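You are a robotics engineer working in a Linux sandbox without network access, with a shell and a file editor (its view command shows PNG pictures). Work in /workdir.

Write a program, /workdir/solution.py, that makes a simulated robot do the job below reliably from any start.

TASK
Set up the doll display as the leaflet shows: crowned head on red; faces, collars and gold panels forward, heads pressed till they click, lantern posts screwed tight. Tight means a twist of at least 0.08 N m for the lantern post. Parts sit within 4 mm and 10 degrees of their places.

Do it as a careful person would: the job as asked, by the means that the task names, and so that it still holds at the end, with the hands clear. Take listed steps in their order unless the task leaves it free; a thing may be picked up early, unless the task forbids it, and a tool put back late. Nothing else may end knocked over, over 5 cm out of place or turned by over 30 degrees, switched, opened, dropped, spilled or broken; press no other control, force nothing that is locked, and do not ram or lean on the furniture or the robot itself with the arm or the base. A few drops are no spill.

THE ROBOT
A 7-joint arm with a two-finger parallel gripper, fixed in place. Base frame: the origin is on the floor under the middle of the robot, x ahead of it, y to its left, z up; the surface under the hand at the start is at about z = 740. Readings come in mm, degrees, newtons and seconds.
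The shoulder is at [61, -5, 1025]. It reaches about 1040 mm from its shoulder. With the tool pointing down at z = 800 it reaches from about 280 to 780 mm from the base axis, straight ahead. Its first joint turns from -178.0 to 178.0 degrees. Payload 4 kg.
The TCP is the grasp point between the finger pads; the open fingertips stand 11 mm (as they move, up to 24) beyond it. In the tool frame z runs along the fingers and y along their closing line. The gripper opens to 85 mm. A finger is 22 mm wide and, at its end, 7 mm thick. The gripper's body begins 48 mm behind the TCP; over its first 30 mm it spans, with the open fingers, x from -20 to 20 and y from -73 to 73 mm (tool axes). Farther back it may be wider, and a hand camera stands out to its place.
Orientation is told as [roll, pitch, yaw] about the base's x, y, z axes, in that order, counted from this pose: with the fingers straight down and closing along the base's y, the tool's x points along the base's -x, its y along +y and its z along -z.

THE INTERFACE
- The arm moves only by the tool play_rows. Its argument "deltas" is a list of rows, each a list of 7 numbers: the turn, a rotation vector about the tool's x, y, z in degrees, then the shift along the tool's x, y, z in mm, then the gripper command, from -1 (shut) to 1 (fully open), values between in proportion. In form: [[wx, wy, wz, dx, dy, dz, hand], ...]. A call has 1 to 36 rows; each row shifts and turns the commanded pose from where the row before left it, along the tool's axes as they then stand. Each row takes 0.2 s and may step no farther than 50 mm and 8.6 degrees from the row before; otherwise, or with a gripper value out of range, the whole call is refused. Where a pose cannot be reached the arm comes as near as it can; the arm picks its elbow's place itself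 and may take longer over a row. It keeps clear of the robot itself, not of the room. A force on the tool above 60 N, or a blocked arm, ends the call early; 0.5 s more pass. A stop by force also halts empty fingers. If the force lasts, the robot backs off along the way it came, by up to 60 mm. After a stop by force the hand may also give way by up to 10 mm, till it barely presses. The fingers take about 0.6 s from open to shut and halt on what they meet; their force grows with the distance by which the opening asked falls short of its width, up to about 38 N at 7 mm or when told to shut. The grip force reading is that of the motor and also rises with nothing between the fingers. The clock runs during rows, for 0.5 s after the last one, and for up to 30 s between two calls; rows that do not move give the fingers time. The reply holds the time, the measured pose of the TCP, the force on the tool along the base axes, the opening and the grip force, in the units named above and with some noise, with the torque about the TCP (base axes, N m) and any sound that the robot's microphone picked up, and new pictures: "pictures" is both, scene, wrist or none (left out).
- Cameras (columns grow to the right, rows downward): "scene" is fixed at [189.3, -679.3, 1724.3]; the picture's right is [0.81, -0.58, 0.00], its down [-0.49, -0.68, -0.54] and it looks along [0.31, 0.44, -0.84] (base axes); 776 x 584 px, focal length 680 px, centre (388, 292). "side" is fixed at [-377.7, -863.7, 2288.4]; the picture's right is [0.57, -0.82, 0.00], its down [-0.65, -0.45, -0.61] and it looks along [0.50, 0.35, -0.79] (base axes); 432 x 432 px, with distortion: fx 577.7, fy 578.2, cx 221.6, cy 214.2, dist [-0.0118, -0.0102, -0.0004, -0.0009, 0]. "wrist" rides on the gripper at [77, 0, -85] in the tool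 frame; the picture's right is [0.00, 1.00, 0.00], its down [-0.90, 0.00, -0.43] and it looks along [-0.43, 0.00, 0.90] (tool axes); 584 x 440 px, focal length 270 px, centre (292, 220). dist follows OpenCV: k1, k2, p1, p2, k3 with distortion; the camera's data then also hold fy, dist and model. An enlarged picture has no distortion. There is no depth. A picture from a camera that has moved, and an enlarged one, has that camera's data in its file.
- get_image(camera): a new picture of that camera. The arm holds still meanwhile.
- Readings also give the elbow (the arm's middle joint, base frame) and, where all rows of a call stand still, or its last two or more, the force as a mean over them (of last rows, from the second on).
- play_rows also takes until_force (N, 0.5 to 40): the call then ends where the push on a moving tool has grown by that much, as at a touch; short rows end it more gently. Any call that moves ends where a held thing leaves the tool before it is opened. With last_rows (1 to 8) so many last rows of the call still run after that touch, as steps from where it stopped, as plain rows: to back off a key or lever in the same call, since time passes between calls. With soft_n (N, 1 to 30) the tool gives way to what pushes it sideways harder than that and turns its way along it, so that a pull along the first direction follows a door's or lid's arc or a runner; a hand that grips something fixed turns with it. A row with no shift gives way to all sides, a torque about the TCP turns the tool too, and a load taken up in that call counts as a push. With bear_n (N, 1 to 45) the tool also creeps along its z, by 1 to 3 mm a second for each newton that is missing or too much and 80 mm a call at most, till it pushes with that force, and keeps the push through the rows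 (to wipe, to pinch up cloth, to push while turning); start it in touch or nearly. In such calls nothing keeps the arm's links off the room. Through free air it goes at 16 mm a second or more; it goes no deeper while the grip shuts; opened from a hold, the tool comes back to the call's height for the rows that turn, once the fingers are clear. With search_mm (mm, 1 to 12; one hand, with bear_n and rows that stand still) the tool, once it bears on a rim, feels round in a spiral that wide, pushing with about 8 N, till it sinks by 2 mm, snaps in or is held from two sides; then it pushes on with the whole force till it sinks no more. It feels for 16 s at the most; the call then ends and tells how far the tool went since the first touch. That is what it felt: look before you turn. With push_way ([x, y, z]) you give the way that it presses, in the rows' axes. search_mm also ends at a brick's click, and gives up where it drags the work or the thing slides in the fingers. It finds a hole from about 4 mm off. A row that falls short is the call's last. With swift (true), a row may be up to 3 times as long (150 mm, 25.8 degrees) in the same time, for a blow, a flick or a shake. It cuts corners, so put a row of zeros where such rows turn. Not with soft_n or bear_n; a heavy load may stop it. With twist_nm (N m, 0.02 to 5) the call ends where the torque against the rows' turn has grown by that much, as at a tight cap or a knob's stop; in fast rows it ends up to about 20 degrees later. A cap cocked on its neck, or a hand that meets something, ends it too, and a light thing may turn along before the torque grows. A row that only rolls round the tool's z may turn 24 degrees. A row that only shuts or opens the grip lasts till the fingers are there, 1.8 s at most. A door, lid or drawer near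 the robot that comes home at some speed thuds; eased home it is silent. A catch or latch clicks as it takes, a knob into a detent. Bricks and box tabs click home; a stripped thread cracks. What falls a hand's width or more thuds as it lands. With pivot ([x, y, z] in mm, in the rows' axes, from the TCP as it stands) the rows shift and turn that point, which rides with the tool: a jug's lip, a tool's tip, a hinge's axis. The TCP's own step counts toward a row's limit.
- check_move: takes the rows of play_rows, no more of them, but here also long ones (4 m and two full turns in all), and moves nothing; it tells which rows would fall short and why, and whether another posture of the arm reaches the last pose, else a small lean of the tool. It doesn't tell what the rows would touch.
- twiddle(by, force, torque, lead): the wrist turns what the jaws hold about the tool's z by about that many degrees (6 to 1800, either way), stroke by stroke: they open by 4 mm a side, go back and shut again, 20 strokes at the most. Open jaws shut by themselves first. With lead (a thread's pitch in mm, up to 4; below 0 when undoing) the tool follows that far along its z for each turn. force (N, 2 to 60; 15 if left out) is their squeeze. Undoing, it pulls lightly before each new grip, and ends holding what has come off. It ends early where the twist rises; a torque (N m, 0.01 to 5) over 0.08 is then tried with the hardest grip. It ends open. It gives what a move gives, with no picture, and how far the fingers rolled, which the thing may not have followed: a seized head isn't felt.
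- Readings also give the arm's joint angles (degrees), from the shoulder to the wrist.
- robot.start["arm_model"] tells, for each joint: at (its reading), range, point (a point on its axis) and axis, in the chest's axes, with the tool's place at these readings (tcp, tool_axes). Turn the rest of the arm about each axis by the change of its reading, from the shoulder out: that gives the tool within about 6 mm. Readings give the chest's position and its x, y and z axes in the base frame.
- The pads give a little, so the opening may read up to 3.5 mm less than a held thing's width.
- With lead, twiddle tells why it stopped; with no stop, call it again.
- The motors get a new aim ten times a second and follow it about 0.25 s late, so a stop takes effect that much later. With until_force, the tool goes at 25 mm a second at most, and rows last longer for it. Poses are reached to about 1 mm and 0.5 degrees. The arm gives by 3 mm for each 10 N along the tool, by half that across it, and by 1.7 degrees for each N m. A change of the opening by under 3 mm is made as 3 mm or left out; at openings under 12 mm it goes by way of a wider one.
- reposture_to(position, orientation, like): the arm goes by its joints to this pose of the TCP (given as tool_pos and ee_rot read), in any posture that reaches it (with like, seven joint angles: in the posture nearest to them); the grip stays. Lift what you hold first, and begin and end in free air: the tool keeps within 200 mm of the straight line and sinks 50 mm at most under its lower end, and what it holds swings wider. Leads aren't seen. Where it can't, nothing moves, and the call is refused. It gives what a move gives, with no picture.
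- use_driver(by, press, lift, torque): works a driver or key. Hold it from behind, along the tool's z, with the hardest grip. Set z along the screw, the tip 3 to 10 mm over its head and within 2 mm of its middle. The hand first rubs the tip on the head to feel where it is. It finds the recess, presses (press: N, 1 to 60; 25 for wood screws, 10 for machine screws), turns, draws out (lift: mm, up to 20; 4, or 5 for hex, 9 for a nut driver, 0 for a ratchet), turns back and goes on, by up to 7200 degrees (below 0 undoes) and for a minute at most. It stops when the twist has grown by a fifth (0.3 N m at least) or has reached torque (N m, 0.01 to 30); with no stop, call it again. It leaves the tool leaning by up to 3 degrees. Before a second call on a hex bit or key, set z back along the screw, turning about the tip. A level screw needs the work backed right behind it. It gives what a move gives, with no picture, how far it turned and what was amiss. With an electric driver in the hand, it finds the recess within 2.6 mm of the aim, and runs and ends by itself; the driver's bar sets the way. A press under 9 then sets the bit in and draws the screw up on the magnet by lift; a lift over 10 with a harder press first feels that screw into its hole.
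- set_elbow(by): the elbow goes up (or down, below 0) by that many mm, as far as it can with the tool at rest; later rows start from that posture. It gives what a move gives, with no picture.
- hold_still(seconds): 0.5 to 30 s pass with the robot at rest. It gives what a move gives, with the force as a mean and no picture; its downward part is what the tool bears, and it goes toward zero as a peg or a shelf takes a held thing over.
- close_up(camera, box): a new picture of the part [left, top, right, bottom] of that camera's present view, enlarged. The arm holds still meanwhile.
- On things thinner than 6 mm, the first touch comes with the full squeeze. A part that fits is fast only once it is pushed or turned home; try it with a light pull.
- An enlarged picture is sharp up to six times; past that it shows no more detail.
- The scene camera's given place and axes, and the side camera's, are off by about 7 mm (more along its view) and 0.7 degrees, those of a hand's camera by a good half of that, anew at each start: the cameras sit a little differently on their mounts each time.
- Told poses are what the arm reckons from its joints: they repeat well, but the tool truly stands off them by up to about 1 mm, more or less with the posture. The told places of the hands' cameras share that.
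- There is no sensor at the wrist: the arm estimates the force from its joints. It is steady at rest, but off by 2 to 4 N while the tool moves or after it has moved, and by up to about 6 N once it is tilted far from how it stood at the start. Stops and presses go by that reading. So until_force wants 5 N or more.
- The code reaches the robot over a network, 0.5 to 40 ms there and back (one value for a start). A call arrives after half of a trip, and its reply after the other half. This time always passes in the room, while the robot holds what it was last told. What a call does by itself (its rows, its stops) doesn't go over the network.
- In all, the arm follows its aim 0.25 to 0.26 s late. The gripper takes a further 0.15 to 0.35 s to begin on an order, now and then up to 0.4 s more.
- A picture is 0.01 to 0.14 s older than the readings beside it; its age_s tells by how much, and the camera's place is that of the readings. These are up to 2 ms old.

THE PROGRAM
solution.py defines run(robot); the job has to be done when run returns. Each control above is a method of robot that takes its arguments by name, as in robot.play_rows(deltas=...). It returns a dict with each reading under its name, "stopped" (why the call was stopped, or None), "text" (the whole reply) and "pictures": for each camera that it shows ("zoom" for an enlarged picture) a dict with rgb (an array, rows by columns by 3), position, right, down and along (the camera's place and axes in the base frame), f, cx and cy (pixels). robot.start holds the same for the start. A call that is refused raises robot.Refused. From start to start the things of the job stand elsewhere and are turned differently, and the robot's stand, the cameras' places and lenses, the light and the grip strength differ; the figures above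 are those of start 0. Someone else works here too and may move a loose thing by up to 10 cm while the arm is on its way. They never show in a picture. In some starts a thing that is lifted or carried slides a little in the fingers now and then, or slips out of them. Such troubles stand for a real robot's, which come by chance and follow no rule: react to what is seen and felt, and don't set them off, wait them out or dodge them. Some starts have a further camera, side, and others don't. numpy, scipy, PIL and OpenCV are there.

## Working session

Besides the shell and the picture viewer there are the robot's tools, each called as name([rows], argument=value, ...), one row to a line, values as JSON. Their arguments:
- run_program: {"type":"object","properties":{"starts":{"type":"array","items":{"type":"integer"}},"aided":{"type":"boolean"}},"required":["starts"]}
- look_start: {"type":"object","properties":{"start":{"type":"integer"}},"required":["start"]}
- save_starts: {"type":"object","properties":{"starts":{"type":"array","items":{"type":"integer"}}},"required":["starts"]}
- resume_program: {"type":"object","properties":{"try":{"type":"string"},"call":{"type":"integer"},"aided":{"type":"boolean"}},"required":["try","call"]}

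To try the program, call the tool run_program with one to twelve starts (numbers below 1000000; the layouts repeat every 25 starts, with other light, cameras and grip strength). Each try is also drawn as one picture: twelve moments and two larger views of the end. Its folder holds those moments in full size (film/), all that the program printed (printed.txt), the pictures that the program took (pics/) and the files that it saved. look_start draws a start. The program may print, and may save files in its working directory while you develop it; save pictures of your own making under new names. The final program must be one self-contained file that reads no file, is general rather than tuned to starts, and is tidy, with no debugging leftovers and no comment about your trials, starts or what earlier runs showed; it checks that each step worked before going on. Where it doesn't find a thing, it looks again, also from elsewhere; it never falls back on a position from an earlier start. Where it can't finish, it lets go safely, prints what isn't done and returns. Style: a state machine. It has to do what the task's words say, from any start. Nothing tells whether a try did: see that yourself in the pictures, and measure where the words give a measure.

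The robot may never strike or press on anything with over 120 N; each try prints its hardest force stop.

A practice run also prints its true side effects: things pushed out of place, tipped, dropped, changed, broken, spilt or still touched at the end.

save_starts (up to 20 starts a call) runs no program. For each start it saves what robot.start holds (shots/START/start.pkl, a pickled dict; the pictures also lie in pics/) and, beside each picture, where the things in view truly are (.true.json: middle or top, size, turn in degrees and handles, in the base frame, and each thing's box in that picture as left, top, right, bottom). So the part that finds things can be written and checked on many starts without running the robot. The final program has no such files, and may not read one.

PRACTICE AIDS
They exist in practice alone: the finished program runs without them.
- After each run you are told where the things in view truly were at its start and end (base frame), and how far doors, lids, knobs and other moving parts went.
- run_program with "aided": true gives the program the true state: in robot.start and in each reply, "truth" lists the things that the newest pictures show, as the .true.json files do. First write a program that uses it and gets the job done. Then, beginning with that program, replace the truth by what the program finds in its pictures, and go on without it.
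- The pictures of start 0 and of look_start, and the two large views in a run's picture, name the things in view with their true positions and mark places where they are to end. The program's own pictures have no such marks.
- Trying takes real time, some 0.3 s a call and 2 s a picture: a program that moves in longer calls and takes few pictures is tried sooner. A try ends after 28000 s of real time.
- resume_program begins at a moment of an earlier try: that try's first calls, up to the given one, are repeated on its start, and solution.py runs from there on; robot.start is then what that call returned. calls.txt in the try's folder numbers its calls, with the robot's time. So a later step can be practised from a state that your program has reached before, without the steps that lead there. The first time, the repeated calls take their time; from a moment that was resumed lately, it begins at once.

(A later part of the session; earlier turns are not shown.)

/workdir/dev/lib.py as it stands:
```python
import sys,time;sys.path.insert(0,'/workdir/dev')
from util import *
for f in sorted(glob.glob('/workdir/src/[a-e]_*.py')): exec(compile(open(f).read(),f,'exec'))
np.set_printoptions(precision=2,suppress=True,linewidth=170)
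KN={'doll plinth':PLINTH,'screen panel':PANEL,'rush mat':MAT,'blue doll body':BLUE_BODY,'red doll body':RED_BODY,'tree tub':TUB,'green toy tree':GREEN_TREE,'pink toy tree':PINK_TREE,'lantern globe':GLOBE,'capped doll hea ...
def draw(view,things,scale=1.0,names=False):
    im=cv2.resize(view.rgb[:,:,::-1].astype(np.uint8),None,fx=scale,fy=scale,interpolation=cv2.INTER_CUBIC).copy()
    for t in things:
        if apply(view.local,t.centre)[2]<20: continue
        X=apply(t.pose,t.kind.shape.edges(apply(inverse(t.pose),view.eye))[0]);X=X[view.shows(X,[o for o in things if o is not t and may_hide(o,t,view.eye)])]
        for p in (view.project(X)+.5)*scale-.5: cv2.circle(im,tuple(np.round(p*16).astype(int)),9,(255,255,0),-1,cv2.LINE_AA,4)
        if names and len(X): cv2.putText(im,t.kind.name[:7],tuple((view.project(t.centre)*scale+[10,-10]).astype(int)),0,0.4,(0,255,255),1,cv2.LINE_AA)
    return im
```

```bash
cd /workdir && cat src/d_vision.py
```

```text
# ---------------------------------------------------------------------------- seeing
# A colour is told against the table's: log brightness, log red over green, log green over blue.

COLOUR_AXES = np.array([[1 / 3, 1, 0], [1 / 3, -1, 1], [1 / 3, 0, -1]], np.float32)
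COLOURS = {                                    # mean and spread
    "table": ((-0.05, 0.0, 0.01), (0.2, 0.035, 0.04)),
    "white": ((0.25, 0.06, 0.11), (0.22, 0.045, 0.055)),
    "black": ((-1.3, 0.03, 0.04), (0.42, 0.1, 0.08)),
    "wood": ((-0.1, 0.24, 0.36), (0.3, 0.09, 0.09)),
    "gold": ((-0.2, 0.22, 0.6), (0.45, 0.1, 0.22)),
    "gilt": ((-0.25, 0.2, 0.8), (0.3, 0.07, 0.13)),
    "felt": ((-0.74, 0.98, 0.0), (0.25, 0.17, 0.06)),
    "rush": ((-0.32, -0.03, 0.45), (0.22, 0.04, 0.08)),
    "red": ((-0.8, 1.1, 0.12), (0.45, 0.45, 0.15)),
    "blue": ((-0.7, -0.28, -0.45), (0.4, 0.17, 0.2)),
    "green": ((-0.7, -0.42, 0.5), (0.32, 0.2, 0.14)),
    "pink": ((0.0, 0.46, -0.05), (0.27, 0.13, 0.06)),
    "bark": ((-1.0, 0.22, 0.15), (0.35, 0.1, 0.1)),
}
MATERIALS = list(COLOURS)
FAIR = 0.3                                     # the least quality of a fit that confirms a thing
GOOD = 0.42                                    # the least with which a thing is newly found
CELL = 4.0
RANDOM = np.random.default_rng(0)


def likeness(colours, material):
    """From 0 to 1, how well colours (three planes) go with a material."""
    distance = sum(((plane - mean) / spread) ** 2 for plane, mean, spread in zip(colours, *COLOURS[material]))
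    return 1 / (1 + (distance / 6) ** 2)


class View:
    """A picture of the hand camera, with the pose of the tool and the opening of the fingers."""

    def __init__(self, picture, tool, gap, mount):
        self.rgb = cv2.GaussianBlur(picture["rgb"].astype(np.float32), (0, 0), 0.7)
        self.focal, self.centre = picture["f"], np.array([picture["cx"], picture["cy"]]) - 0.5
        self.tool, self.grains = tool, {}
        self.set_mount(mount)
        boxes = hand_boxes(gap)[:4]
        boxes[0, 0, 1], boxes[2, 0, 2], boxes[3, 1, 2] = gap / 2 - 1.4, -50, -48
        self.fingers = [Box(high - low, "black", shift(*(low + high)[:2] / 2 * [1, side], low[2]))
                        for low, high in boxes for side in (-1, 1)]
        self.inside = np.pad(np.ones(np.subtract(self.rgb.shape[:2], 6), bool), 3).ravel()
        self.open = self.inside & ~self.covered([apply(tool @ box.pose, box.corners) for box in self.fingers])

    def set_mount(self, mount):
        self.pose = self.tool @ mount
        self.local, self.eye = inverse(self.pose), self.pose[:3, 3]

    def project(self, points, local=None):
        seen = apply(self.local if local is None else local, points)
        return self.centre + self.focal * seen[..., :2] / np.maximum(seen[..., 2:], 1)

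    def scale(self, point):
        """Pixels for each mm at a point."""
        return self.focal / np.linalg.norm(point - self.eye)

    def covered(self, clouds):
        """The pixels within the hulls of these clouds of points."""
        mask = np.zeros(self.rgb.shape[:2], np.uint8)
        for cloud in clouds:
            cv2.fillConvexPoly(mask, cv2.convexHull(self.project(cloud).clip(-9000, 9000).astype(np.int32)), 1)
        return mask.ravel() > 0

    def cells(self, points, poses=np.eye(4)):
        """The pixels, counted row by row, of points at one pose or at many; on the border if they are outside."""
        frames = (self.local @ poses)[..., :3, :].astype(np.float32)
        seen = frames.reshape(-1, 4) @ np.c_[points, np.ones(len(points))].T.astype(np.float32)
        x, y, z = np.moveaxis(seen.reshape(frames.shape[:-1] + (len(points),)), -2, 0)
        scale, (rows, columns) = np.float32(self.focal) / np.maximum(z, 1), self.rgb.shape[:2]
        u, v = (self.centre + 0.5).astype(np.float32)
        return (y * scale + v).clip(0, rows - 1).astype(np.int32) * columns + (x * scale + u).clip(0, columns - 1).astype(np.int32)

    def shows(self, points, things):
        """Which points are in the picture and hidden neither by the fingers nor by these things."""
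        shown = self.inside[self.cells(points)]
        for solids, pose in [(self.fingers, self.tool)] + [(thing.kind.shape.solids, thing.pose) for thing in things]:
            local = inverse(pose)
            shown[shown] = ~hidden(solids, apply(local, points[shown]), apply(local, self.eye))
        return shown

    def table_tone(self, things=()):
        """The colour of the table in this picture, if enough of it shows."""
        x, y = np.mgrid[-900:900:7.0, -900:900:7.0].reshape(2, -1)
        near = (np.hypot(x, y) > 250) & (np.hypot(x, y) < 900)
        cells = self.cells(np.c_[x + SHOULDER[0], y, 0 * x + TABLE_Z][near])
        bare = self.open & ~self.covered([apply(thing.pose, thing.kind.shape.hull) for thing in things])
        tones = self.rgb.reshape(-1, 3)[cells[bare[cells]]]
        grey = (np.ptp(np.log(tones + 8), axis=1) < 0.35) & (tones.mean(axis=1) > 50)
        return np.median(tones[grey], axis=0) if grey.sum() > max(40, 0.15 * len(tones)) else None

    def set_tone(self, tone):
        """Given the table's colour, rates each pixel, in per cent, as each material."""
        self.tone = tone
        self.colours = np.log((self.rgb / tone.astype(np.float32) + 0.06) / 1.06) @ COLOUR_AXES
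        planes = self.colours.reshape(-1, 3).T.copy()
        self.ratings = np.array([100 * likeness(planes, material) for material in MATERIALS]).astype(np.int8)
        self.ratings[1:] -= self.ratings[0] // 2

    def grain(self, blur):
        """For each pixel, the direction across the edges near it (as a doubled angle) and how clear it is."""
        blur = 2.0 ** round(np.log2(np.clip(blur, 1, 16)))
        if blur not in self.grains:
            levels = cv2.GaussianBlur(self.colours * np.float32([1, 0.7, 0.7]), (0, 0), 0.5 * blur)
            dy, dx = (blur * np.gradient(levels, axis=k) for k in (0, 1))
            xx, yy, xy = (cv2.GaussianBlur(np.einsum("ijk,ijk->ij", a, b), (0, 0), 0.7 * blur).ravel()
                          for a, b in ((dx, dx), (dy, dy), (dx, dy)))
            self.grains[blur] = self.inside * (xx - yy + 2j * xy) / (xx + yy + 0.06 ** 2)
        return self.grains[blur]

    def normals(self, points, tangents):
        along = unit(self.project(points + 0.1 * tangents) - self.project(points))
        return np.c_[-along[:, 1], along[:, 0]]

    def find_edges(self, points, tangents, reach):
        """Looks across the edges of a model for those of the picture, up to so many pixels away.
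        Gives which were found, their pixels and their normals."""
        pixels, normals = self.project(points), self.normals(points, tangents)
        offsets = np.arange(-np.ceil(reach) - 1.5, np.ceil(reach) + 1.6, 0.5)
        profiles = 0
        for side in (-1.5, 0, 1.5):
            grid = (pixels + side * normals[:, ::-1] * [1, -1])[:, None] + offsets[:, None] * normals[:, None]
            profiles += cv2.remap(self.rgb, *np.moveaxis(grid, -1, 0).astype(np.float32), cv2.INTER_CUBIC) / 3
        slopes = np.linalg.norm(profiles[:, 2:] - profiles[:, :-2], axis=-1)
        left, middle, right, offsets = slopes[:, :-2], slopes[:, 1:-1], slopes[:, 2:], offsets[2:-2]
        merit = (middle >= left) * (middle > right) * (middle > 4) * middle * np.exp(-(offsets / reach) ** 2)
        best = np.arange(len(points)), merit.argmax(axis=1)
        curvature = np.minimum(left - 2 * middle + right, -1e-6)[best]
        offset = offsets[best[1]] + 0.25 * (left - right)[best] / curvature
        return (merit[best] > 0) & (abs(offset) < reach), pixels + offset[:, None] * normals, normals


class Patches:
    """Spots of known colour on a thing and on what it holds, in its frame."""

    def __init__(self, thing, riders, count, view=None, others=()):
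        """There are about so many of them. Given a view, only those that show in it are kept."""
        spacing = 2.0 ** np.clip(np.round(np.log2(2.2 * thing.kind.shape.radius / np.sqrt(count))), 0, 4)
        rows, materials = [], []
        for member, place in [(thing, np.eye(4))] + [(rider, rider.place) for rider in riders]:
            points, normals, areas, names = member.kind.shape.surface(spacing)
            rows.append(np.c_[apply(place, points), normals @ place[:3, :3].T, areas])
            materials += list(names)
        rows, keep = np.vstack(rows), np.array(materials) != "any"
        keep &= RANDOM.random(len(rows)) < count / len(rows)
        if view is not None:
            points = apply(thing.pose, rows[:, :3])
            facing = np.sum(rows[:, 3:6] @ thing.pose[:3, :3].T * unit(view.eye - points), axis=1)
            keep &= facing > 0.2
            total = rows[keep, 6] @ facing[keep]
            keep[keep] = view.shows(points[keep], [thing, *riders, *others])
            self.share = rows[keep, 6] @ facing[keep] / (total + 1e-6)
        self.points, self.normals, self.areas = (rows[keep, k].astype(np.float32) for k in (np.s_[:3], np.s_[3:6], 6))
        self.materials = np.array([MATERIALS.index(name) for name in np.array(materials)[keep]], int)
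        self.sighted, self.plain = view is not None, thing.kind.plain

    def agreement(self, poses, view):
        """For each pose, the sum of how well the colours agree, and the sum of the weights."""
        eyes = np.einsum("nji,nj->ni", poses[:, :3, :3], view.eye - poses[:, :3, 3]).astype(np.float32)
        facing = (eyes @ self.normals.T - np.sum(self.points * self.normals, axis=1)) / np.linalg.norm(eyes, axis=1)[:, None]
        cells = view.cells(self.points, poses)
        weights = np.maximum(facing - 0.15, 0) * (view.inside if self.sighted else view.open)[cells]
        return np.array([weights * view.ratings[self.materials, cells] @ self.areas / 100 / self.plain, weights @ self.areas])


class Sight:
    """What a view should show of a thing near its present pose."""

    def __init__(self, thing, view, things):
        others = [other for other in things if other is not thing and may_hide(other, thing, view.eye)]
        riders = riders_of(thing, things) if thing.kind is RACK else []
        self.view, self.patches = view, Patches(thing, riders, 1500, view, others)
        lines = []
        for member in [thing] + riders:
            points, tangents = member.kind.shape.edges(apply(inverse(member.pose), view.eye))
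            shown = view.shows(apply(member.pose, points), [other for other in [thing] + others if other is not member])
            place = inverse(thing.pose) @ member.pose
            lines.append((apply(place, points[shown]), tangents[shown] @ place[:3, :3].T))
        self.points, self.tangents = (np.vstack(column) for column in zip(*lines))
        self.scale, self.turned = view.scale(thing.centre), self.tangents @ thing.pose[:3, :3].T
        self.across = (view.normals(apply(thing.pose, self.points), self.turned) @ [1, -1j]) ** 2
        self.extent = len(np.unique(view.project(apply(thing.pose, self.points)) // (2.5 * self.scale), axis=0))
        self.weight = self.patches.agreement(thing.pose[None], view)[1] + 1e-6

    def merit(self, poses, blur):
        """For each pose, how well the colours and how well the edges (blurred by so many mm) agree.
        A pose in which less of the thing shows gains nothing by that."""
        agreed, weight = self.patches.agreement(poses, self.view)
        step = len(self.points) // 250 + 1
        edges = np.real(self.view.grain(blur * self.scale)[self.view.cells(self.points[::step], poses)] * self.across[::step])
        return np.array([(agreed + 0.4 * (self.weight - weight)) / self.weight, edges.mean(axis=1)])

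    def match(self, pose, reach):
        """The model's points that have an edge in the picture, with its pixels and normals."""
        found, pixels, normals = self.view.find_edges(apply(pose, self.points), self.turned, reach)
        return self.points[found], pixels[found], normals[found]

    def snugness(self, pose):
        """How much of the model's edges lies right on edges of the picture."""
        points, pixels, normals = self.match(pose, max(2.0, 0.4 * self.scale))
        misses = np.sum((pixels - self.view.project(apply(pose, points))) * normals, axis=1) / max(0.5, 0.12 * self.scale)
        return np.sum(1 / (1 + misses ** 2)) / len(self.points) * np.sqrt(self.extent)


def riders_of(thing, things):
    return [other for other in things if other.holder is thing]


def may_hide(other, thing, eye):
    a, b = other.centre - eye, thing.centre - eye
    widths = [np.degrees(np.arcsin(min(1, t.kind.shape.radius / np.linalg.norm(ray)))) for t, ray in ((other, a), (thing, b))]
    return angle_between(a, b) < sum(widths) or max(widths) == 90


def by_sight(thing, views):
    """The views, with those first that show a thing whole and large."""
    def worth(view):
        return np.mean(view.open[view.cells(thing.kind.shape.hull, thing.pose)]) ** 2 * view.scale(thing.centre)

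    return sorted(views, key=worth, reverse=True)


def sights(thing, views, things, most):
    seen = [Sight(thing, view, things) for view in by_sight(thing, views)[:most + 1]]
    seen = [sight for sight in seen if sight.patches.share > (0.02 if thing.kind is PLINTH else 0.15) and len(sight.points) > 12]
    return sorted(seen, key=lambda sight: -sight.patches.share * sight.scale)[:most]


def fit(thing, views, things, spread, frame=None, most=3):
    """Moves a thing to where its model agrees best with the views, and tells how well, from 0 to 1.
    spread tells how far off it may be along and about the axes of the frame."""
    frame = free_frame(thing) if frame is None else frame
    spread, rest = np.array(spread) + 1e-4, inverse(frame) @ thing.pose
    radius = thing.kind.shape.radius

    def at(steps):
        return frame @ motion(steps) @ rest

    step, scatter, extents = np.zeros(6), np.diag(spread ** 2), []
    for stage in range(3):
        seen = sights(thing, views, things, most)
        if not seen:
            return 0.0
        extents.append(np.mean([sight.extent for sight in seen]))
        weights = np.array([sight.patches.share for sight in seen])
        weights /= weights.sum()
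        blur = max(0.3, 0.4 * max(*spread[:3], np.radians(max(spread[3:])) * radius / 2) / 4 ** stage)
        for _ in range(5 * (stage < 2)):
            steps = step + RANDOM.normal(size=(90, 6)) @ np.linalg.cholesky(scatter).T
            merit = sum(w * sight.merit(at(steps), blur).sum(axis=0) for w, sight in zip(weights, seen))
            best = steps[np.argsort(0.01 * np.sum((steps / spread) ** 2, axis=1) - merit)[:12]]
            step, scatter = best.mean(axis=0), 0.3 * scatter + 0.9 * np.cov(best.T)
        thing.pose = at(step)
    for reach in (1.0, 0.7, 0.5, 0.4):
        information, pull = np.diag(spread ** -2), -step / spread ** 2
        poses = at(step + np.vstack([np.zeros(6), 0.01 * np.eye(6)]))
        for sight in seen:
            span = reach * max(3.5, 1.5 * sight.scale)
            points, pixels, normals = sight.match(poses[0], span)
            misses = np.array([np.sum((pixels - sight.view.project(apply(pose, points))) * normals, axis=1) for pose in poses])
            slopes = (misses[0] - misses[1:]) / 0.01
            trust = 1 / (1 + (3 * misses[0] / span) ** 2) ** 2 / span ** 2
            information += slopes * trust @ slopes.T
            pull += slopes * trust @ misses[0]
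        step = step + np.linalg.solve(information, pull)
    thing.pose = at(step)
    merit = sum(w * sight.merit(thing.pose[None], 0.4)[:, 0] for w, sight in zip(weights, seen))
    return np.sqrt(np.prod(np.maximum(merit, 0)) * min(1, extents[-1] / extents[0]))


def best_fit(thing, views, things, spreads, frame=None):
    """Fits a thing with each of these spreads, and keeps the first result unless a later one is clearly better."""
    start, quality, pose = thing.pose, 0.0, thing.pose
    for spread in spreads:
        thing.pose = start
        trial = fit(thing, views, things, spread, frame)
        if trial > 1.08 * quality:
            quality, pose = trial, thing.pose
    thing.pose = pose
    return quality


def fit_held(part, view, things, grip):
    """Fits a part that is in the fingers, where it may have slid or swung."""
    def frame():
        return shift(*apply(part.pose, (0, 0, grip.height)) - view.tool[:3, 3]) @ view.tool

    start, pivot, results = part.pose, frame(), [(0.0, 0.0, part.pose)]
    for sunk, swung in ((0, 0), (0, 12), (0, -12), (5, 0), (10, 0), (5, 25), (5, -25), (16, 0)):
        part.pose = raised(pivot @ turn("y", swung) @ inverse(pivot) @ start, -sunk)
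        if sunk or swung:
            fit(part, [view], things, (3, 0.7, 3, 2, 7, 2), frame())
        quality = fit(part, [view], things, (1.5, 0.7, 1.5, 2, 3, 2), frame())
        for sight in sights(part, [view], things, 1):
            results.append((sight.snugness(part.pose) * quality * (1 if sunk or swung else 1.25), quality, part.pose))
    _, quality, part.pose = max(results, key=lambda result: result[0])
    return quality


def spin(thing, views, things, step=5):
    """Turns a thing about its own axis to where its colours agree best."""
    poses = np.array([thing.pose @ turn("z", angle) for angle in range(0, 360, step)])
    patches = Patches(thing, riders_of(thing, things), 6000)
    agreed, weight = sum(patches.agreement(poses, view) for view in views)
    thing.pose = poses[np.argmax(agreed / (weight + 1e-6))]


def pinpoint(part, view, things):
    """Fits a part that rests near its present pose, but may be turned anyhow about its own axis."""
    end_on = part.kind in HEADS and angle_between(view.eye - part.centre, part.pose[:3, 2]) < 45
    for _ in range(2 if part.kind.period == 360 and part.kind is not PANEL else 0):
        if not end_on:
            spin(part, [view], things)
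        fit(part, [view], things, leeway(part, 1.5, 5))
    return fit(part, [view], things, leeway(part, 1, 3))


def is_crowned(head, view, things):
    """Whether a head wears the crown; None if its top does not show."""
    patches, gold = Patches(Thing(CROWNED_HEAD, head.pose), [], 6000, view, things), MATERIALS.index("gold")
    ratings = view.ratings[gold, view.cells(patches.points[patches.materials == gold], head.pose)]
    return ratings.mean() > 33 if len(ratings) > 15 else None


def is_gone(thing, view, things):
    """Whether a view shows that a thing is no longer in its place."""
    return any(sight.patches.share > 0.4 and sight.scale > 0.55 and sight.merit(thing.pose[None], 2.0).sum() < 0.35
               for sight in sights(thing, [view], things, 1))


def free_frame(thing):
    """An upright frame at the point about which a thing turns; its x runs along the axis of one that lies."""
    pivot = apply(thing.pose, (0, 0, thing.kind.grips[-1].height)) if thing.kind.grips else thing.centre
    return shift(*pivot) @ turn("z", heading(thing.pose[:3, 2 if 30 < lean(thing.pose) < 150 else 0]))


def leeway(thing, shift_by, turn_by):
    """The spread for fitting a thing that rests on something."""
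    if 30 < lean(thing.pose) < 150:
        rolls = thing.kind.period == 360 and thing.kind is not PANEL
        return shift_by, shift_by, 0.5, 2 * turn_by * rolls, 1.0 + 0.5 * turn_by * rolls, turn_by
    return shift_by, shift_by, 0, 0, 0, turn_by * (thing.kind.period > 0)


def ground(points, things):
    """The height of the flat top that lies under each point."""
    heights = np.full(np.shape(points)[:-1], TABLE_Z)
    for thing in things:
        if thing.kind in (PLINTH, BLOCK):
            above = (np.abs(apply(inverse(thing.pose), points)[..., :2]) < thing.kind.shape.bounds[1, :2]).all(axis=-1)
            heights = np.where(above, thing.pose[2, 3] + (20 if thing.kind is BLOCK else 0), heights)
    return heights


def recognise(thing, views, things, rests, reach):
    """Fits a thing that is near its present place, in any of these ways of resting and turned anyhow."""
    kind, (x, y, _) = thing.kind, apply(thing.pose, thing.kind.patch)
    patches, best_views = Patches(thing, riders_of(thing, things), 300), by_sight(thing, views)[:3]
    rests = np.array([shift(*-apply(rest, kind.patch)[:2]) @ rest for rest in rests])
    count, height = 3000, ground(thing.centre, [other for other in things if other is not thing])
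    steps, ways = np.tile([x, y, height, 0, 0, 0], (count, 1)), RANDOM.integers(len(rests), size=count)
    spread = np.array([reach, reach, 0, 0, 0, 360])
    for stage in range(3):
        steps = steps + RANDOM.normal(size=(count, 6)) * spread
        poses = motion(steps) @ rests[ways]
        agreed, weight = sum(patches.agreement(poses, view) for view in best_views)
        merit = agreed / (weight + 0.1 * weight.max() + 1e-6)
        order, count = np.argsort(-merit)[:150], 1500
        steps, ways = np.repeat(steps[order], 10, axis=0), np.repeat(ways[order], 10)
        spread = np.array([reach / 4, reach / 4, 0, 0, 0, 16]) / (1 + stage)
    tried, results = [], [(0.0, thing.pose)]
    for k in order[merit[order] > max(0.25, 0.85 * merit.max())]:
        if len(tried) < 4 and all(mismatch(kind, poses[k], pose)[1] > 40 for pose in tried):
            thing.pose = poses[k]
            tried.append(poses[k])
            results.append((fit(thing, views, things, leeway(thing, 2 + kind.shape.radius / 16, 10)), thing.pose))
    quality, thing.pose = max(results, key=lambda result: result[0])
    return quality


def floor_plan(height):
    """A grid of points over all that the arm reaches."""
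    x, y = np.mgrid[-200:1100:CELL, -1000:1000:CELL]
    return np.stack([x, y, 0 * x + TABLE_Z + height], axis=-1)


def table_outline(views):
    """The corners of the table's top, as far as the views show it."""
    grid, sums = floor_plan(0), 0
    for view in views:
        cells = view.cells(grid.reshape(-1, 3)).reshape(grid.shape[:2])
        sums += view.open[cells] * (view.ratings[0, cells] - 50.0)
    labels, _ = ndimage.label(ndimage.binary_opening(sums > 25, iterations=4))
    largest = np.bincount(labels[labels > 0], minlength=2).argmax()
    return cv2.convexHull(grid[labels == largest, :2].astype(np.float32))


def inset(table, point):
    """How far a point lies within the table's outline."""
    return cv2.pointPolygonTest(table, (float(point[0]), float(point[1])), True)


def explained(view, things):
    """For each pixel, from 0 to 1, how surely it shows the table or one of these things."""
    clouds = [apply(thing.pose, thing.kind.shape.hull) for thing in things if thing.kind is not PLINTH]
    known = view.ratings[0] / 100
    for pose in [thing.pose for thing in things if thing.kind is PLINTH]:
        felt = view.covered([apply(pose, rectangle(302, 162, np.eye(4))[0])])
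        known = np.where(felt, view.ratings[MATERIALS.index("felt")] / 70, known + view.covered([apply(pose, PLINTH.shape.hull)]))
        clouds += [apply(pose, solid.surface(8.0)[0][:, :3]) for solid in PLINTH.shape.solids[1:]]
    return np.clip(known + view.covered(clouds), 0, 1)


def spots(kind, views, things, table):
    """Places where a patch of a kind's colour stands apart and is none of the known things, the best first."""
    grid = floor_plan(0)
    grid[..., 2] = ground(grid, things) + apply(kind.rests[0], kind.patch)[2] + 5
    sums = np.zeros((3, grid.size // 3))
    for view in views:
        cells = view.cells(grid.reshape(-1, 3))
        shown = view.open[cells]
        cells = cells[shown]
        known = explained(view, things)[cells]
        patch = np.maximum(view.ratings[MATERIALS.index(kind.colour), cells] / 100, 0) * (1 - known)
        sums[:, shown] += [patch, known, np.ones(len(known))]
    patch, known = (sums[:2] / np.maximum(sums[2], 1)).reshape(2, *grid.shape[:2])
    top = cv2.fillConvexPoly(np.zeros(patch.shape), ((table[:, 0] - grid[0, 0, :2]) / CELL)[:, ::-1].astype(np.int32), 1)
    patch, known = patch * top, np.maximum(known, 1 - top)
    span = int(min(kind.shape.radius + 20, 130) / CELL)
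    response = ndimage.gaussian_filter(patch, kind.patch_radius / CELL / 2) * (0.05 + ndimage.uniform_filter(known, 2 * span) ** 2)
    peaks = (response == ndimage.maximum_filter(response, span)) & (response > 0.01)
    return grid[peaks][np.argsort(-response[peaks])]


def overlap(thing, things):
    """The share of a thing's surface that lies within other things."""
    points = apply(thing.pose, thing.kind.shape.surface(4.0)[0][::3])
    points = (points + thing.centre) / 2
    return np.mean(np.any([solid.contains(apply(inverse(other.pose), points))
                           for other in things for solid in other.kind.shape.solids] + [points[:, 2] < TABLE_Z], axis=0))


def discover(lost, views, things, table, usual=True):
    """Looks for those of the things whose places are unknown, and places the ones that it finds."""
    options = []
    for kind, thing in {thing.kind: thing for thing in lost}.items():
        rests = kind.rests[:kind.usual] if usual else kind.rests
        for spot in spots(kind, views, present(things), table)[:sum(other.kind is kind for other in lost) + 4]:
            thing.place = shift(*spot[:2] - apply(rests[0], kind.patch)[:2], TABLE_Z) @ rests[0]
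            options.append((recognise(thing, views, present(things), rests, 5 + kind.patch_radius / 3), kind, thing.place))
            thing.place = None
    for quality, kind, pose in sorted(options, key=lambda option: -option[0]):
        thing = next((thing for thing in lost if thing.kind is kind and not thing.known), None)
        if thing and quality > GOOD and overlap(Thing(kind, pose), present(things)) < 0.2:
            thing.place = pose


def present(things):
    return [thing for thing in things if thing.known]


def calibrate(plinth, views, least):
    """The camera's true mount on the hand and the plinth's pose, from at least so many views of the plinth."""
    matches = []
    for view in views:
        seen = Thing(PLINTH, plinth.pose)
        if fit(seen, [view], [], (5, 5, 5, 0.4, 0.4, 1)) > FAIR:
            sight = Sight(seen, view, [])
            if sight.patches.share > 0.35:
                matches.append((view, *sight.match(seen.pose, 1.5)))
    if len(matches) < least:
        raise Trouble("the plinth did not show well enough to calibrate the camera")

    def model(x):
        return CAMERA @ motion(x[:6]), nudged(plinth.pose, [*x[6:8], 0, 0, 0, x[8]])

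    def misses(x):
        mount, pose = model(x)
        rows = [np.sum((pixels - view.project(points, inverse(view.tool @ mount) @ pose)) * normals, axis=1)
                for view, points, pixels, normals in matches]
        return np.concatenate(rows + [x / [1, 1, 1, 0.1, 0.1, 0.1, 9, 9, 9]])

    x = least_squares(misses, np.zeros(9), loss="soft_l1").x
    return model(x)


class Camera:
    """The camera on the hand."""

    def __init__(self, arm):
        self.arm, self.mount, self.tone = arm, CAMERA, np.full(3, 128.0)

    def wide(self, things):
        view = View(self.arm.picture(), self.arm.pose, self.arm.gap, self.mount)
        tone = view.table_tone(things)
        self.tone = self.tone if tone is None else tone
        view.set_tone(self.tone)
        return view

    def zoom(self, wide, thing):
        """An enlarged view of a thing, from where the wide one was taken."""
        pixels, size = wide.project(apply(thing.pose, thing.kind.shape.hull)), np.array(wide.rgb.shape[1::-1])
        extent = size * np.clip(np.max((np.ptp(pixels, axis=0) + 16 * wide.scale(thing.centre)) / size), 1 / 6, 1)
        corner = np.clip((pixels.min(axis=0) + pixels.max(axis=0) - extent) / 2, 0, size - extent)
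        left, top, right, bottom = box = np.r_[corner, corner + extent].astype(int).tolist()
        view = View(self.arm.picture(box), self.arm.pose, self.arm.gap, self.mount)
        view.set_tone(wide.tone * view.rgb.mean() / wide.rgb[top:bottom, left:right].mean())
        return view
```

```bash
cd /workdir; cat dev/brief.sh dev/from.sh; grep -n "panel" runs/028_start32/log.txt | head -5; bash dev/from.sh 028_start32 "== plan screen" 150 | cut -c1-200
```

```text
# brief.sh RUN [from] [to] : the log without the routine lines
awk -v a=${2:-0} -v b=${3:-99999} '$1>=a && $1<=b' /workdir/runs/$1/log.txt | grep -v '== \(choose\|plan\|approach\|grip\|carry\|insert\|release\|verify\|recover\)' | grep -v 'play_   F\|set_e\|play_ 9.0\|  fit plinth' | sed -e 's/stopped in row.*//; s/view \[[0-9]*\] moved//; s/q3 .*[0-9]  //; s/Tz [-0-9.]* //; s/  */ /g; s/\[ /[/g; s/play_ //; s/ -\?0\. / 0 /g; s/ -\?0\. / 0 /g' | cut -c1-130
# from.sh RUN pattern [lines] : brief log from the first line matching the pattern
n=$(grep -m1 "$2" /workdir/runs/$1/log.txt | awk '{print $1}'); bash /workdir/dev/brief.sh $1 $n | head -${3:-50}
458: 573   899 == plan screen panel
460: 573   899 == approach screen panel
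463: 577   904   pinpoint screen panel q=0.77 view [577] moved [ 0.4 -0.1 -0.  -0.   0.  -0.1]
464: 577   904 == grip screen panel
467: 581   910 == carry screen panel
 573 899 fit pink tree q=0.89 [-0.3 0 0.6 0 0.1 0 ]
 573 899 plan plinth w 81.7 gaps (85.0, 85.0) cost 4.8 tilt 8 8 cpu 0.1
 576 904 best_fit rack q=0.5 [0.3 -0.9 0 0 0 -0.1]
 577 904 pinpoint screen panel q=0.77 [0.4 -0.1 0 0 0 -0.1]
 583 914 best_fit plinth q=0.74 [0.3 -0.6 0 0 0 0.1]
 584 914 fit_held screen panel q=0.71 [0.1 1. 0.1 -0.3 0.1 -0.4]
 584 914 == slot_in screen panel
 587 918 7.0 [6. -0.3 19.8 -0.1 -14.9 -0.2] F [-1.3, -0.6, 1.4] gap 82.1 
 589 923 7.0 [-0.3 0.5 -0.1 0.2 -0.5 0.2] F [3.4, -2.0, 6.6] gap 82.1 
 593 932 best_fit plinth q=0.7 [-0.5 1.5 0 0 0 0 ]
 594 932 best_fit screen panel q=0.84 [0.1 0.5 -0.4 0.2 -0.3 -0.2]
 594 932 plan plinth w 5.8 gaps (27.8, 27.8) cost 0.6 tilt 0 0 cpu 0.0
 597 938 best_fit rack q=0.7 [0.6 0.3 0 0 0 -0.3]
 598 938 pinpoint screen panel q=0.88 [0. 0.5 0 0 0 0.1]
 604 948 best_fit plinth q=0.68 [-0.5 -0.5 0 0 0 0 ]
 605 948 fit_held screen panel q=0.52 [-47.2 1.7 -5.9 -0.7 -26.9 0 ]
 605 948 plan plinth w 5.8 gaps (27.8, 27.8) cost 1.0 tilt 0 27 cpu 0.0
 607 953 best_fit plinth q=0.66 [1.4 0.3 0 0 0 0.2]
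 608 953 fit_held screen panel q=0.69 [-0.5 -0.4 -0.3 0.6 -0.3 0.1]
 608 953 == slot_in screen panel
 611 956 7.0 [4.4 -6.6 27.1 -1. -15.3 -1.3] F [-1.6, -2.1, 0.5] gap 5.9 
 614 959 7.0 [4.7 -4.3 28.2 -0.8 -15.3 -1.2] F [-2.0, -1.9, 0.0] gap 5.9 
 617 962 7.0 [5.2 -4.4 28.4 -0.4 -15.7 -0.9] F [0.5, -2.0, -0.9] gap 5.9 
 620 965 7.0 [3.9 -1.8 31.3 -0.6 -15.4 -0.9] F [-1.5, -3.6, 1.2] gap 5.9 
 622 967 7.0 [6. -2.6 22.5 -0.2 -15.1 -0.1] F [-3.4, -3.9, 2.9] gap 5.9 
 624 972 7.0 [-1.1 -7.1 18.4 -1.1 -0.2 -1.4] F [-4.2, -3.4, 2.4] gap 5.9 
 625 974 7.0 [-0.9 -7.8 18.4 -1.2 -0.2 -1.6] F [-0.8, -1.6, 0.4] gap 5.9 
 626 975 12.0 [-0.3 -7.2 18.2 -1.3 -0.4 -1.7] F [-2.8, -3.3, 1.8] gap 5.9 
 627 977 !! Trouble('it did not go into its place') 
 628 978 plan plinth w 5.8 gaps (27.8, 27.8) cost 0.9 tilt 25 25 cpu 0.0
 630 980 best_fit plinth q=0.61 [1. 1. 0 0 0 0.2]
 631 980 fit_held screen panel q=0.67 [0.9 0.1 0.4 -0.1 0.6 0.1]
 631 980 == slot_in screen panel
 634 984 7.0 [5.3 -6.8 26.1 -1. -15.2 -1.4] F [-1.9, -2.3, 1.8] gap 5.9 
 637 987 7.0 [5.5 -4.7 25.5 -0.6 -15.6 -1.5] F [-2.1, -4.7, 0.7] gap 5.9 
 640 990 7.0 [5.3 -5.3 28.2 -0.6 -15.8 -0.7] F [-1.5, -1.4, 0.6] gap 5.9 
 643 993 7.0 [7.1 0.6 23.8 -0.1 -15.6 -0.8] F [-6.4, -7.0, 4.7] gap 6.5 
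 645 999 7.0 [0. -4.4 17.9 -1.3 -0.9 -1.6] F [-5.0, -3.6, 5.2] gap 6.5 
 646 1000 7.0 [-0.2 -7.3 18. -1.9 -1. -2.1] F [-2.0, -2.0, 1.7] gap 5.9 
 647 1001 12.0 [-0. -7.7 17.9 -2.2 -1. -2.3] F [-1.4, -2.4, 1.6] gap 5.9 
 648 1004 !! Trouble('it did not go into its place') 
 649 1005 plan plinth w 5.8 gaps (27.8, 27.8) cost 0.7 tilt 23 22 cpu 0.0
 651 1007 best_fit plinth q=0.65 [0.5 0.3 0 0 0 0.1]
 652 1007 fit_held screen panel q=0.66 [-0.2 0 -0.4 0.1 0.1 -0.1]
 652 1007 == slot_in screen panel
 655 1010 7.0 [6.4 -7.8 24.7 -1. -15.4 -1.1] F [-1.0, -2.9, 1.9] gap 5.9 
 658 1013 7.0 [3.5 -3.8 30.7 -0.4 -15.5 -1. ] F [0.4, -2.1, -0.6] gap 5.9 
 661 1016 7.0 [5.7 -2.6 23.8 -0.2 -15.4 -0.1] F [-6.1, -6.8, 3.7] gap 6.5 
 663 1022 7.0 [-1.4 -7.4 17.7 -1.5 -0.3 -1.1] F [-3.6, -4.2, 3.9] gap 6.5 
 664 1023 7.0 [-1.5 -9.3 17.4 -2. -0.1 -1.7] F [0.1, -2.5, 2.6] gap 5.9 
 665 1024 12.0 [-1.3 -10.1 16.9 -2.3 -0.1 -1.6] F [-0.7, -1.8, 1.3] gap 5.9 
 666 1027 !! Trouble('it did not go into its place') 
 667 1028 plan rack w 5.8 gaps (27.8, 27.8) cost 0.7 tilt 20 20 cpu 0.0
 669 1035 best_fit rack q=0.68 [0.5 1. 0 0 0 0.3]
 670 1035 fit_held screen panel q=0.76 [0.3 -0.7 -0.2 0.3 0.3 -0.1]
 670 1035 == slot_in screen panel
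 672 1037 7.0 [-4.7 -0.3 27.8 -0.2 14.6 0 ] F [0.7, 0.8, 0.8] gap 5.9 
 674 1043 7.0 [3.2 0 11.8 -0.1 0 0.1] F [1.6, -0.5, 1.8] gap 5.9 
 675 1044 7.0 [2.5 -0.3 11.6 -0.1 0.1 0.1] F [1.5, 0.7, 1.7] gap 5.9 
 676 1046 12.0 [2.6 -0.5 11.6 -0.1 0.1 0.1] F [0.7, -1.6, 1.6] gap 5.9 
 677 1048 !! Trouble('it did not go into its place') 
 679 1050 plan rack w 5.8 gaps (27.8, 27.8) cost 0.8 tilt 22 22 cpu 0.0
 681 1051 best_fit rack q=0.67 [-0. 0.3 0 0 0 0.2]
 682 1051 fit_held screen panel q=0.78 [0.7 0 0.3 0 0.3 0.1]
 682 1051 == slot_in screen panel
 684 1054 7.0 [-6.5 -0.3 27.8 -0.1 15.1 0 ] F [0.4, -0.3, 0.2] gap 5.9 
 686 1059 7.0 [1.6 -0.9 11.2 -0.1 0.1 0 ] F [1.4, 0.1, 3.5] gap 5.9 
 687 1061 7.0 [0.7 -0.5 10.9 0 0.3 0.1] F [0.5, -1.8, 1.8] gap 5.9 
 688 1062 12.0 [1.4 -0.3 10.9 -0.1 -0.1 0 ] F [2.5, -2.2, 1.0] gap 5.9 
 689 1065 !! Trouble('it did not go into its place') 
 690 1066 plan rack w 5.8 gaps (18.8, 18.8) cost 0.9 tilt 24 24 cpu 0.0
 692 1067 best_fit rack q=0.69 [0. 0.3 0 0 0 0.1]
 693 1067 fit_held screen panel q=0.8 [-0.2 0 -0.1 0 -0.1 0 ]
 693 1067 == slot_in screen panel
 695 1069 7.0 [-6.3 0.6 27.1 0 15.2 0 ] F [1.9, -1.7, -0.8] gap 5.9 
 697 1075 7.0 [1.5 -0.3 11.2 -0.1 0.2 0.1] F [-0.1, -0.2, 1.0] gap 5.9 
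 698 1076 7.0 [1.1 -0.4 11. -0.1 0.2 0.1] F [1.0, -0.1, 0.3] gap 5.9 
 699 1078 12.0 [1.6 -0.5 11. -0.2 -0.1 0.1] F [0.0, -1.3, 0.8] gap 5.9 
 700 1081 !! Trouble('it did not go into its place') 
 701 1082 plan rack w 5.8 gaps (18.8, 18.8) cost 1.2 tilt 26 26 cpu 0.0
 703 1083 best_fit rack q=0.69 [0.2 0 0 0 0 0.2]
 704 1083 fit_held screen panel q=0.81 [-0.3 0 -0.1 0 -0.1 0 ]
 704 1083 == slot_in screen panel
 707 1086 7.0 [-6.6 0.1 27.7 -0.1 14.9 0.1] F [0.7, 1.4, 0.2] gap 5.9 
 709 1091 7.0 [1. 0.1 11.1 -0.3 0 0.1] F [1.8, -2.4, 1.8] gap 5.9 
 710 1093 7.0 [1.2 -0.2 11.2 -0.2 0 0.1] F [-0.2, -1.9, 2.5] gap 5.9 
 711 1094 12.0 [1.7 -0.3 11. -0.2 0.1 0.1] F [0.2, -1.0, 1.4] gap 5.9 
 712 1097 !! Trouble('it did not go into its place') 
 714 1099 plan rack w 5.8 gaps (27.8, 27.8) cost 1.0 tilt 28 28 cpu 0.0
 716 1101 best_fit rack q=0.64 [-0.9 0.4 0 0 0 0.5]
 717 1101 fit_held screen panel q=0.83 [-0.3 0 -0.2 0 -0.2 0 ]
 717 1101 == slot_in screen panel
 719 1103 7.0 [-6.2 0 27.9 0.1 14.9 -0.3] F [1.6, -0.5, 2.1] gap 5.9 
 721 1108 7.0 [-0.1 -0.8 11.2 0 0.5 0.2] F [1.5, -2.2, 1.3] gap 5.9 
 722 1110 7.0 [0.7 -0.7 11.1 0 0.3 0.3] F [0.0, -2.9, 0.3] gap 5.9 
 723 1112 12.0 [1. -0.7 10.6 0 0 0.4] F [1.0, -2.7, 0.9] gap 5.9 
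 724 1114 !! Trouble('it did not go into its place') 
 725 1116 plan rack w 5.8 gaps (27.8, 27.8) cost 1.2 tilt 31 31 cpu 0.0
 727 1117 best_fit rack q=0.66 [0.1 1. 0 0 0 0.6]
 728 1117 fit_held screen panel q=0.84 [0.2 0.1 0.2 0 0.2 0 ]
 728 1117 == slot_in screen panel
 730 1119 7.0 [-5.6 0.1 27.3 0 15. 0.2] F [0.0, 0.9, 0.0] gap 5.9 
 732 1124 7.0 [-0.1 -0.4 11.7 -0.1 0.5 -0.1] F [2.3, -1.6, 0.9] gap 5.9 
 733 1126 7.0 [0.3 -0.7 11.8 -0.2 0.5 -0.1] F [2.7, -0.9, 1.9] gap 5.9 
 734 1128 12.0 [0.8 -0.8 11.4 -0.1 0.3 0 ] F [-0.7, -2.3, 1.2] gap 5.9 
 735 1130 !! Trouble('it did not go into its place') 
 736 1132 plan rack w 5.8 gaps (27.8, 27.8) cost 1.3 tilt 32 33 cpu 0.0
 738 1132 best_fit rack q=0.66 [0.2 0.7 0 0 0 0.6]
 739 1132 fit_held screen panel q=0.84 [0.2 0.1 0.1 -0.1 0.2 0 ]
 739 1132 == slot_in screen panel
 742 1135 7.0 [-6.4 0.1 27.9 0.2 15.1 0.2] F [2.6, -1.0, -0.2] gap 5.9 
 744 1141 7.0 [0.3 0.8 11.9 0 0.3 0.2] F [1.2, -1.9, 2.0] gap 5.9 
 745 1143 7.0 [0.4 1. 11.8 0.1 0.2 0.3] F [0.9, 0.3, 1.0] gap 5.9 
 746 1144 12.0 [0.5 0.6 11.6 0 0 0.3] F [2.2, -1.3, 1.2] gap 5.9 
 747 1147 !! Trouble('it did not go into its place') 
 747 1147 == give_up screen panel
 750 1152 7.0 [-8. 231.9 -4.8 0.2 0.2 0.2] F [1.8, -0.7, 1.0] gap 5.9 
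 752 1157 == report screen panel
 752 1157 end real 1413 cpu 93
```

```bash
cd /workdir && cat dev/show.py; python dev/show.py 028_start32 3 0.9 598 604 605 607 608 631 670 682 739
```

```text
"""show.py RUN cols scale n1 n2 ... : views with the model drawn over them (fitted poses where recorded)"""
from lib import *
KINDS={k.name:k for k in list(globals().values()) if isinstance(k,Kind)}
class FakeArm:
    def __init__(s,pose): s.pose=pose
def load_view(run,n,fitted=True):
    D=pickle.load(open('/workdir/runs/%s/v/%04d.pkl'%(run,n),'rb'));p=D['pic']
    v=View(dict(rgb=cv2.imdecode(p['jpg'],1),f=p['f'],cx=p['cx'],cy=p['cy']),D['pose'],D['gap'],D['mount']);v.set_tone(D['tone']);v.id=n;v.gap=D['gap']
    T=[Thing(KINDS[k],place) for k,place,h in D['world']];arm=FakeArm(D['pose'])
    for t,(k,place,h) in zip(T,D['world']): t.holder=None if h is None else arm if h=='arm' else T[h]
    v.fitted=[]
    f='/workdir/runs/%s/v/fits.pkl'%run
    if fitted and os.path.exists(f):
        for i,name,before,after in pickle.load(open(f,'rb')):
            if i==n:
                c=[t for t in T if t.known and t.kind.name==name]
                if c:
                    t=min(c,key=lambda t:np.linalg.norm(t.pose[:3,3]-before[:3,3]));t.pose=after;v.fitted.append(t)
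    return v,T
def tile(ims,cols):
    h=max(i.shape[0] for i in ims);w=max(i.shape[1] for i in ims);rows=-(-len(ims)//cols)
    S=np.zeros((rows*h,cols*w,3),np.uint8)
    for k,i in enumerate(ims): S[k//cols*h:k//cols*h+i.shape[0],k%cols*w:k%cols*w+i.shape[1]]=i
    return S
if __name__=='__main__':
    cols,scale=int(sys.argv[2]),float(sys.argv[3]);ims=[];run=sys.argv[1]
    for a in sys.argv[4:]:
        if '_start' in a: run=a;continue
        raw=a.endswith('r');n=int(a.rstrip('r'))
        v,T=load_view(run,n);im=draw(v,[] if raw else present(T),scale)
        cv2.putText(im,run[4:]+' '+str(n),(5,16),0,0.55,(0,255,255),1,cv2.LINE_AA);ims.append(im)
    cv2.imwrite('/tmp/s.png',tile(ims,cols))
```

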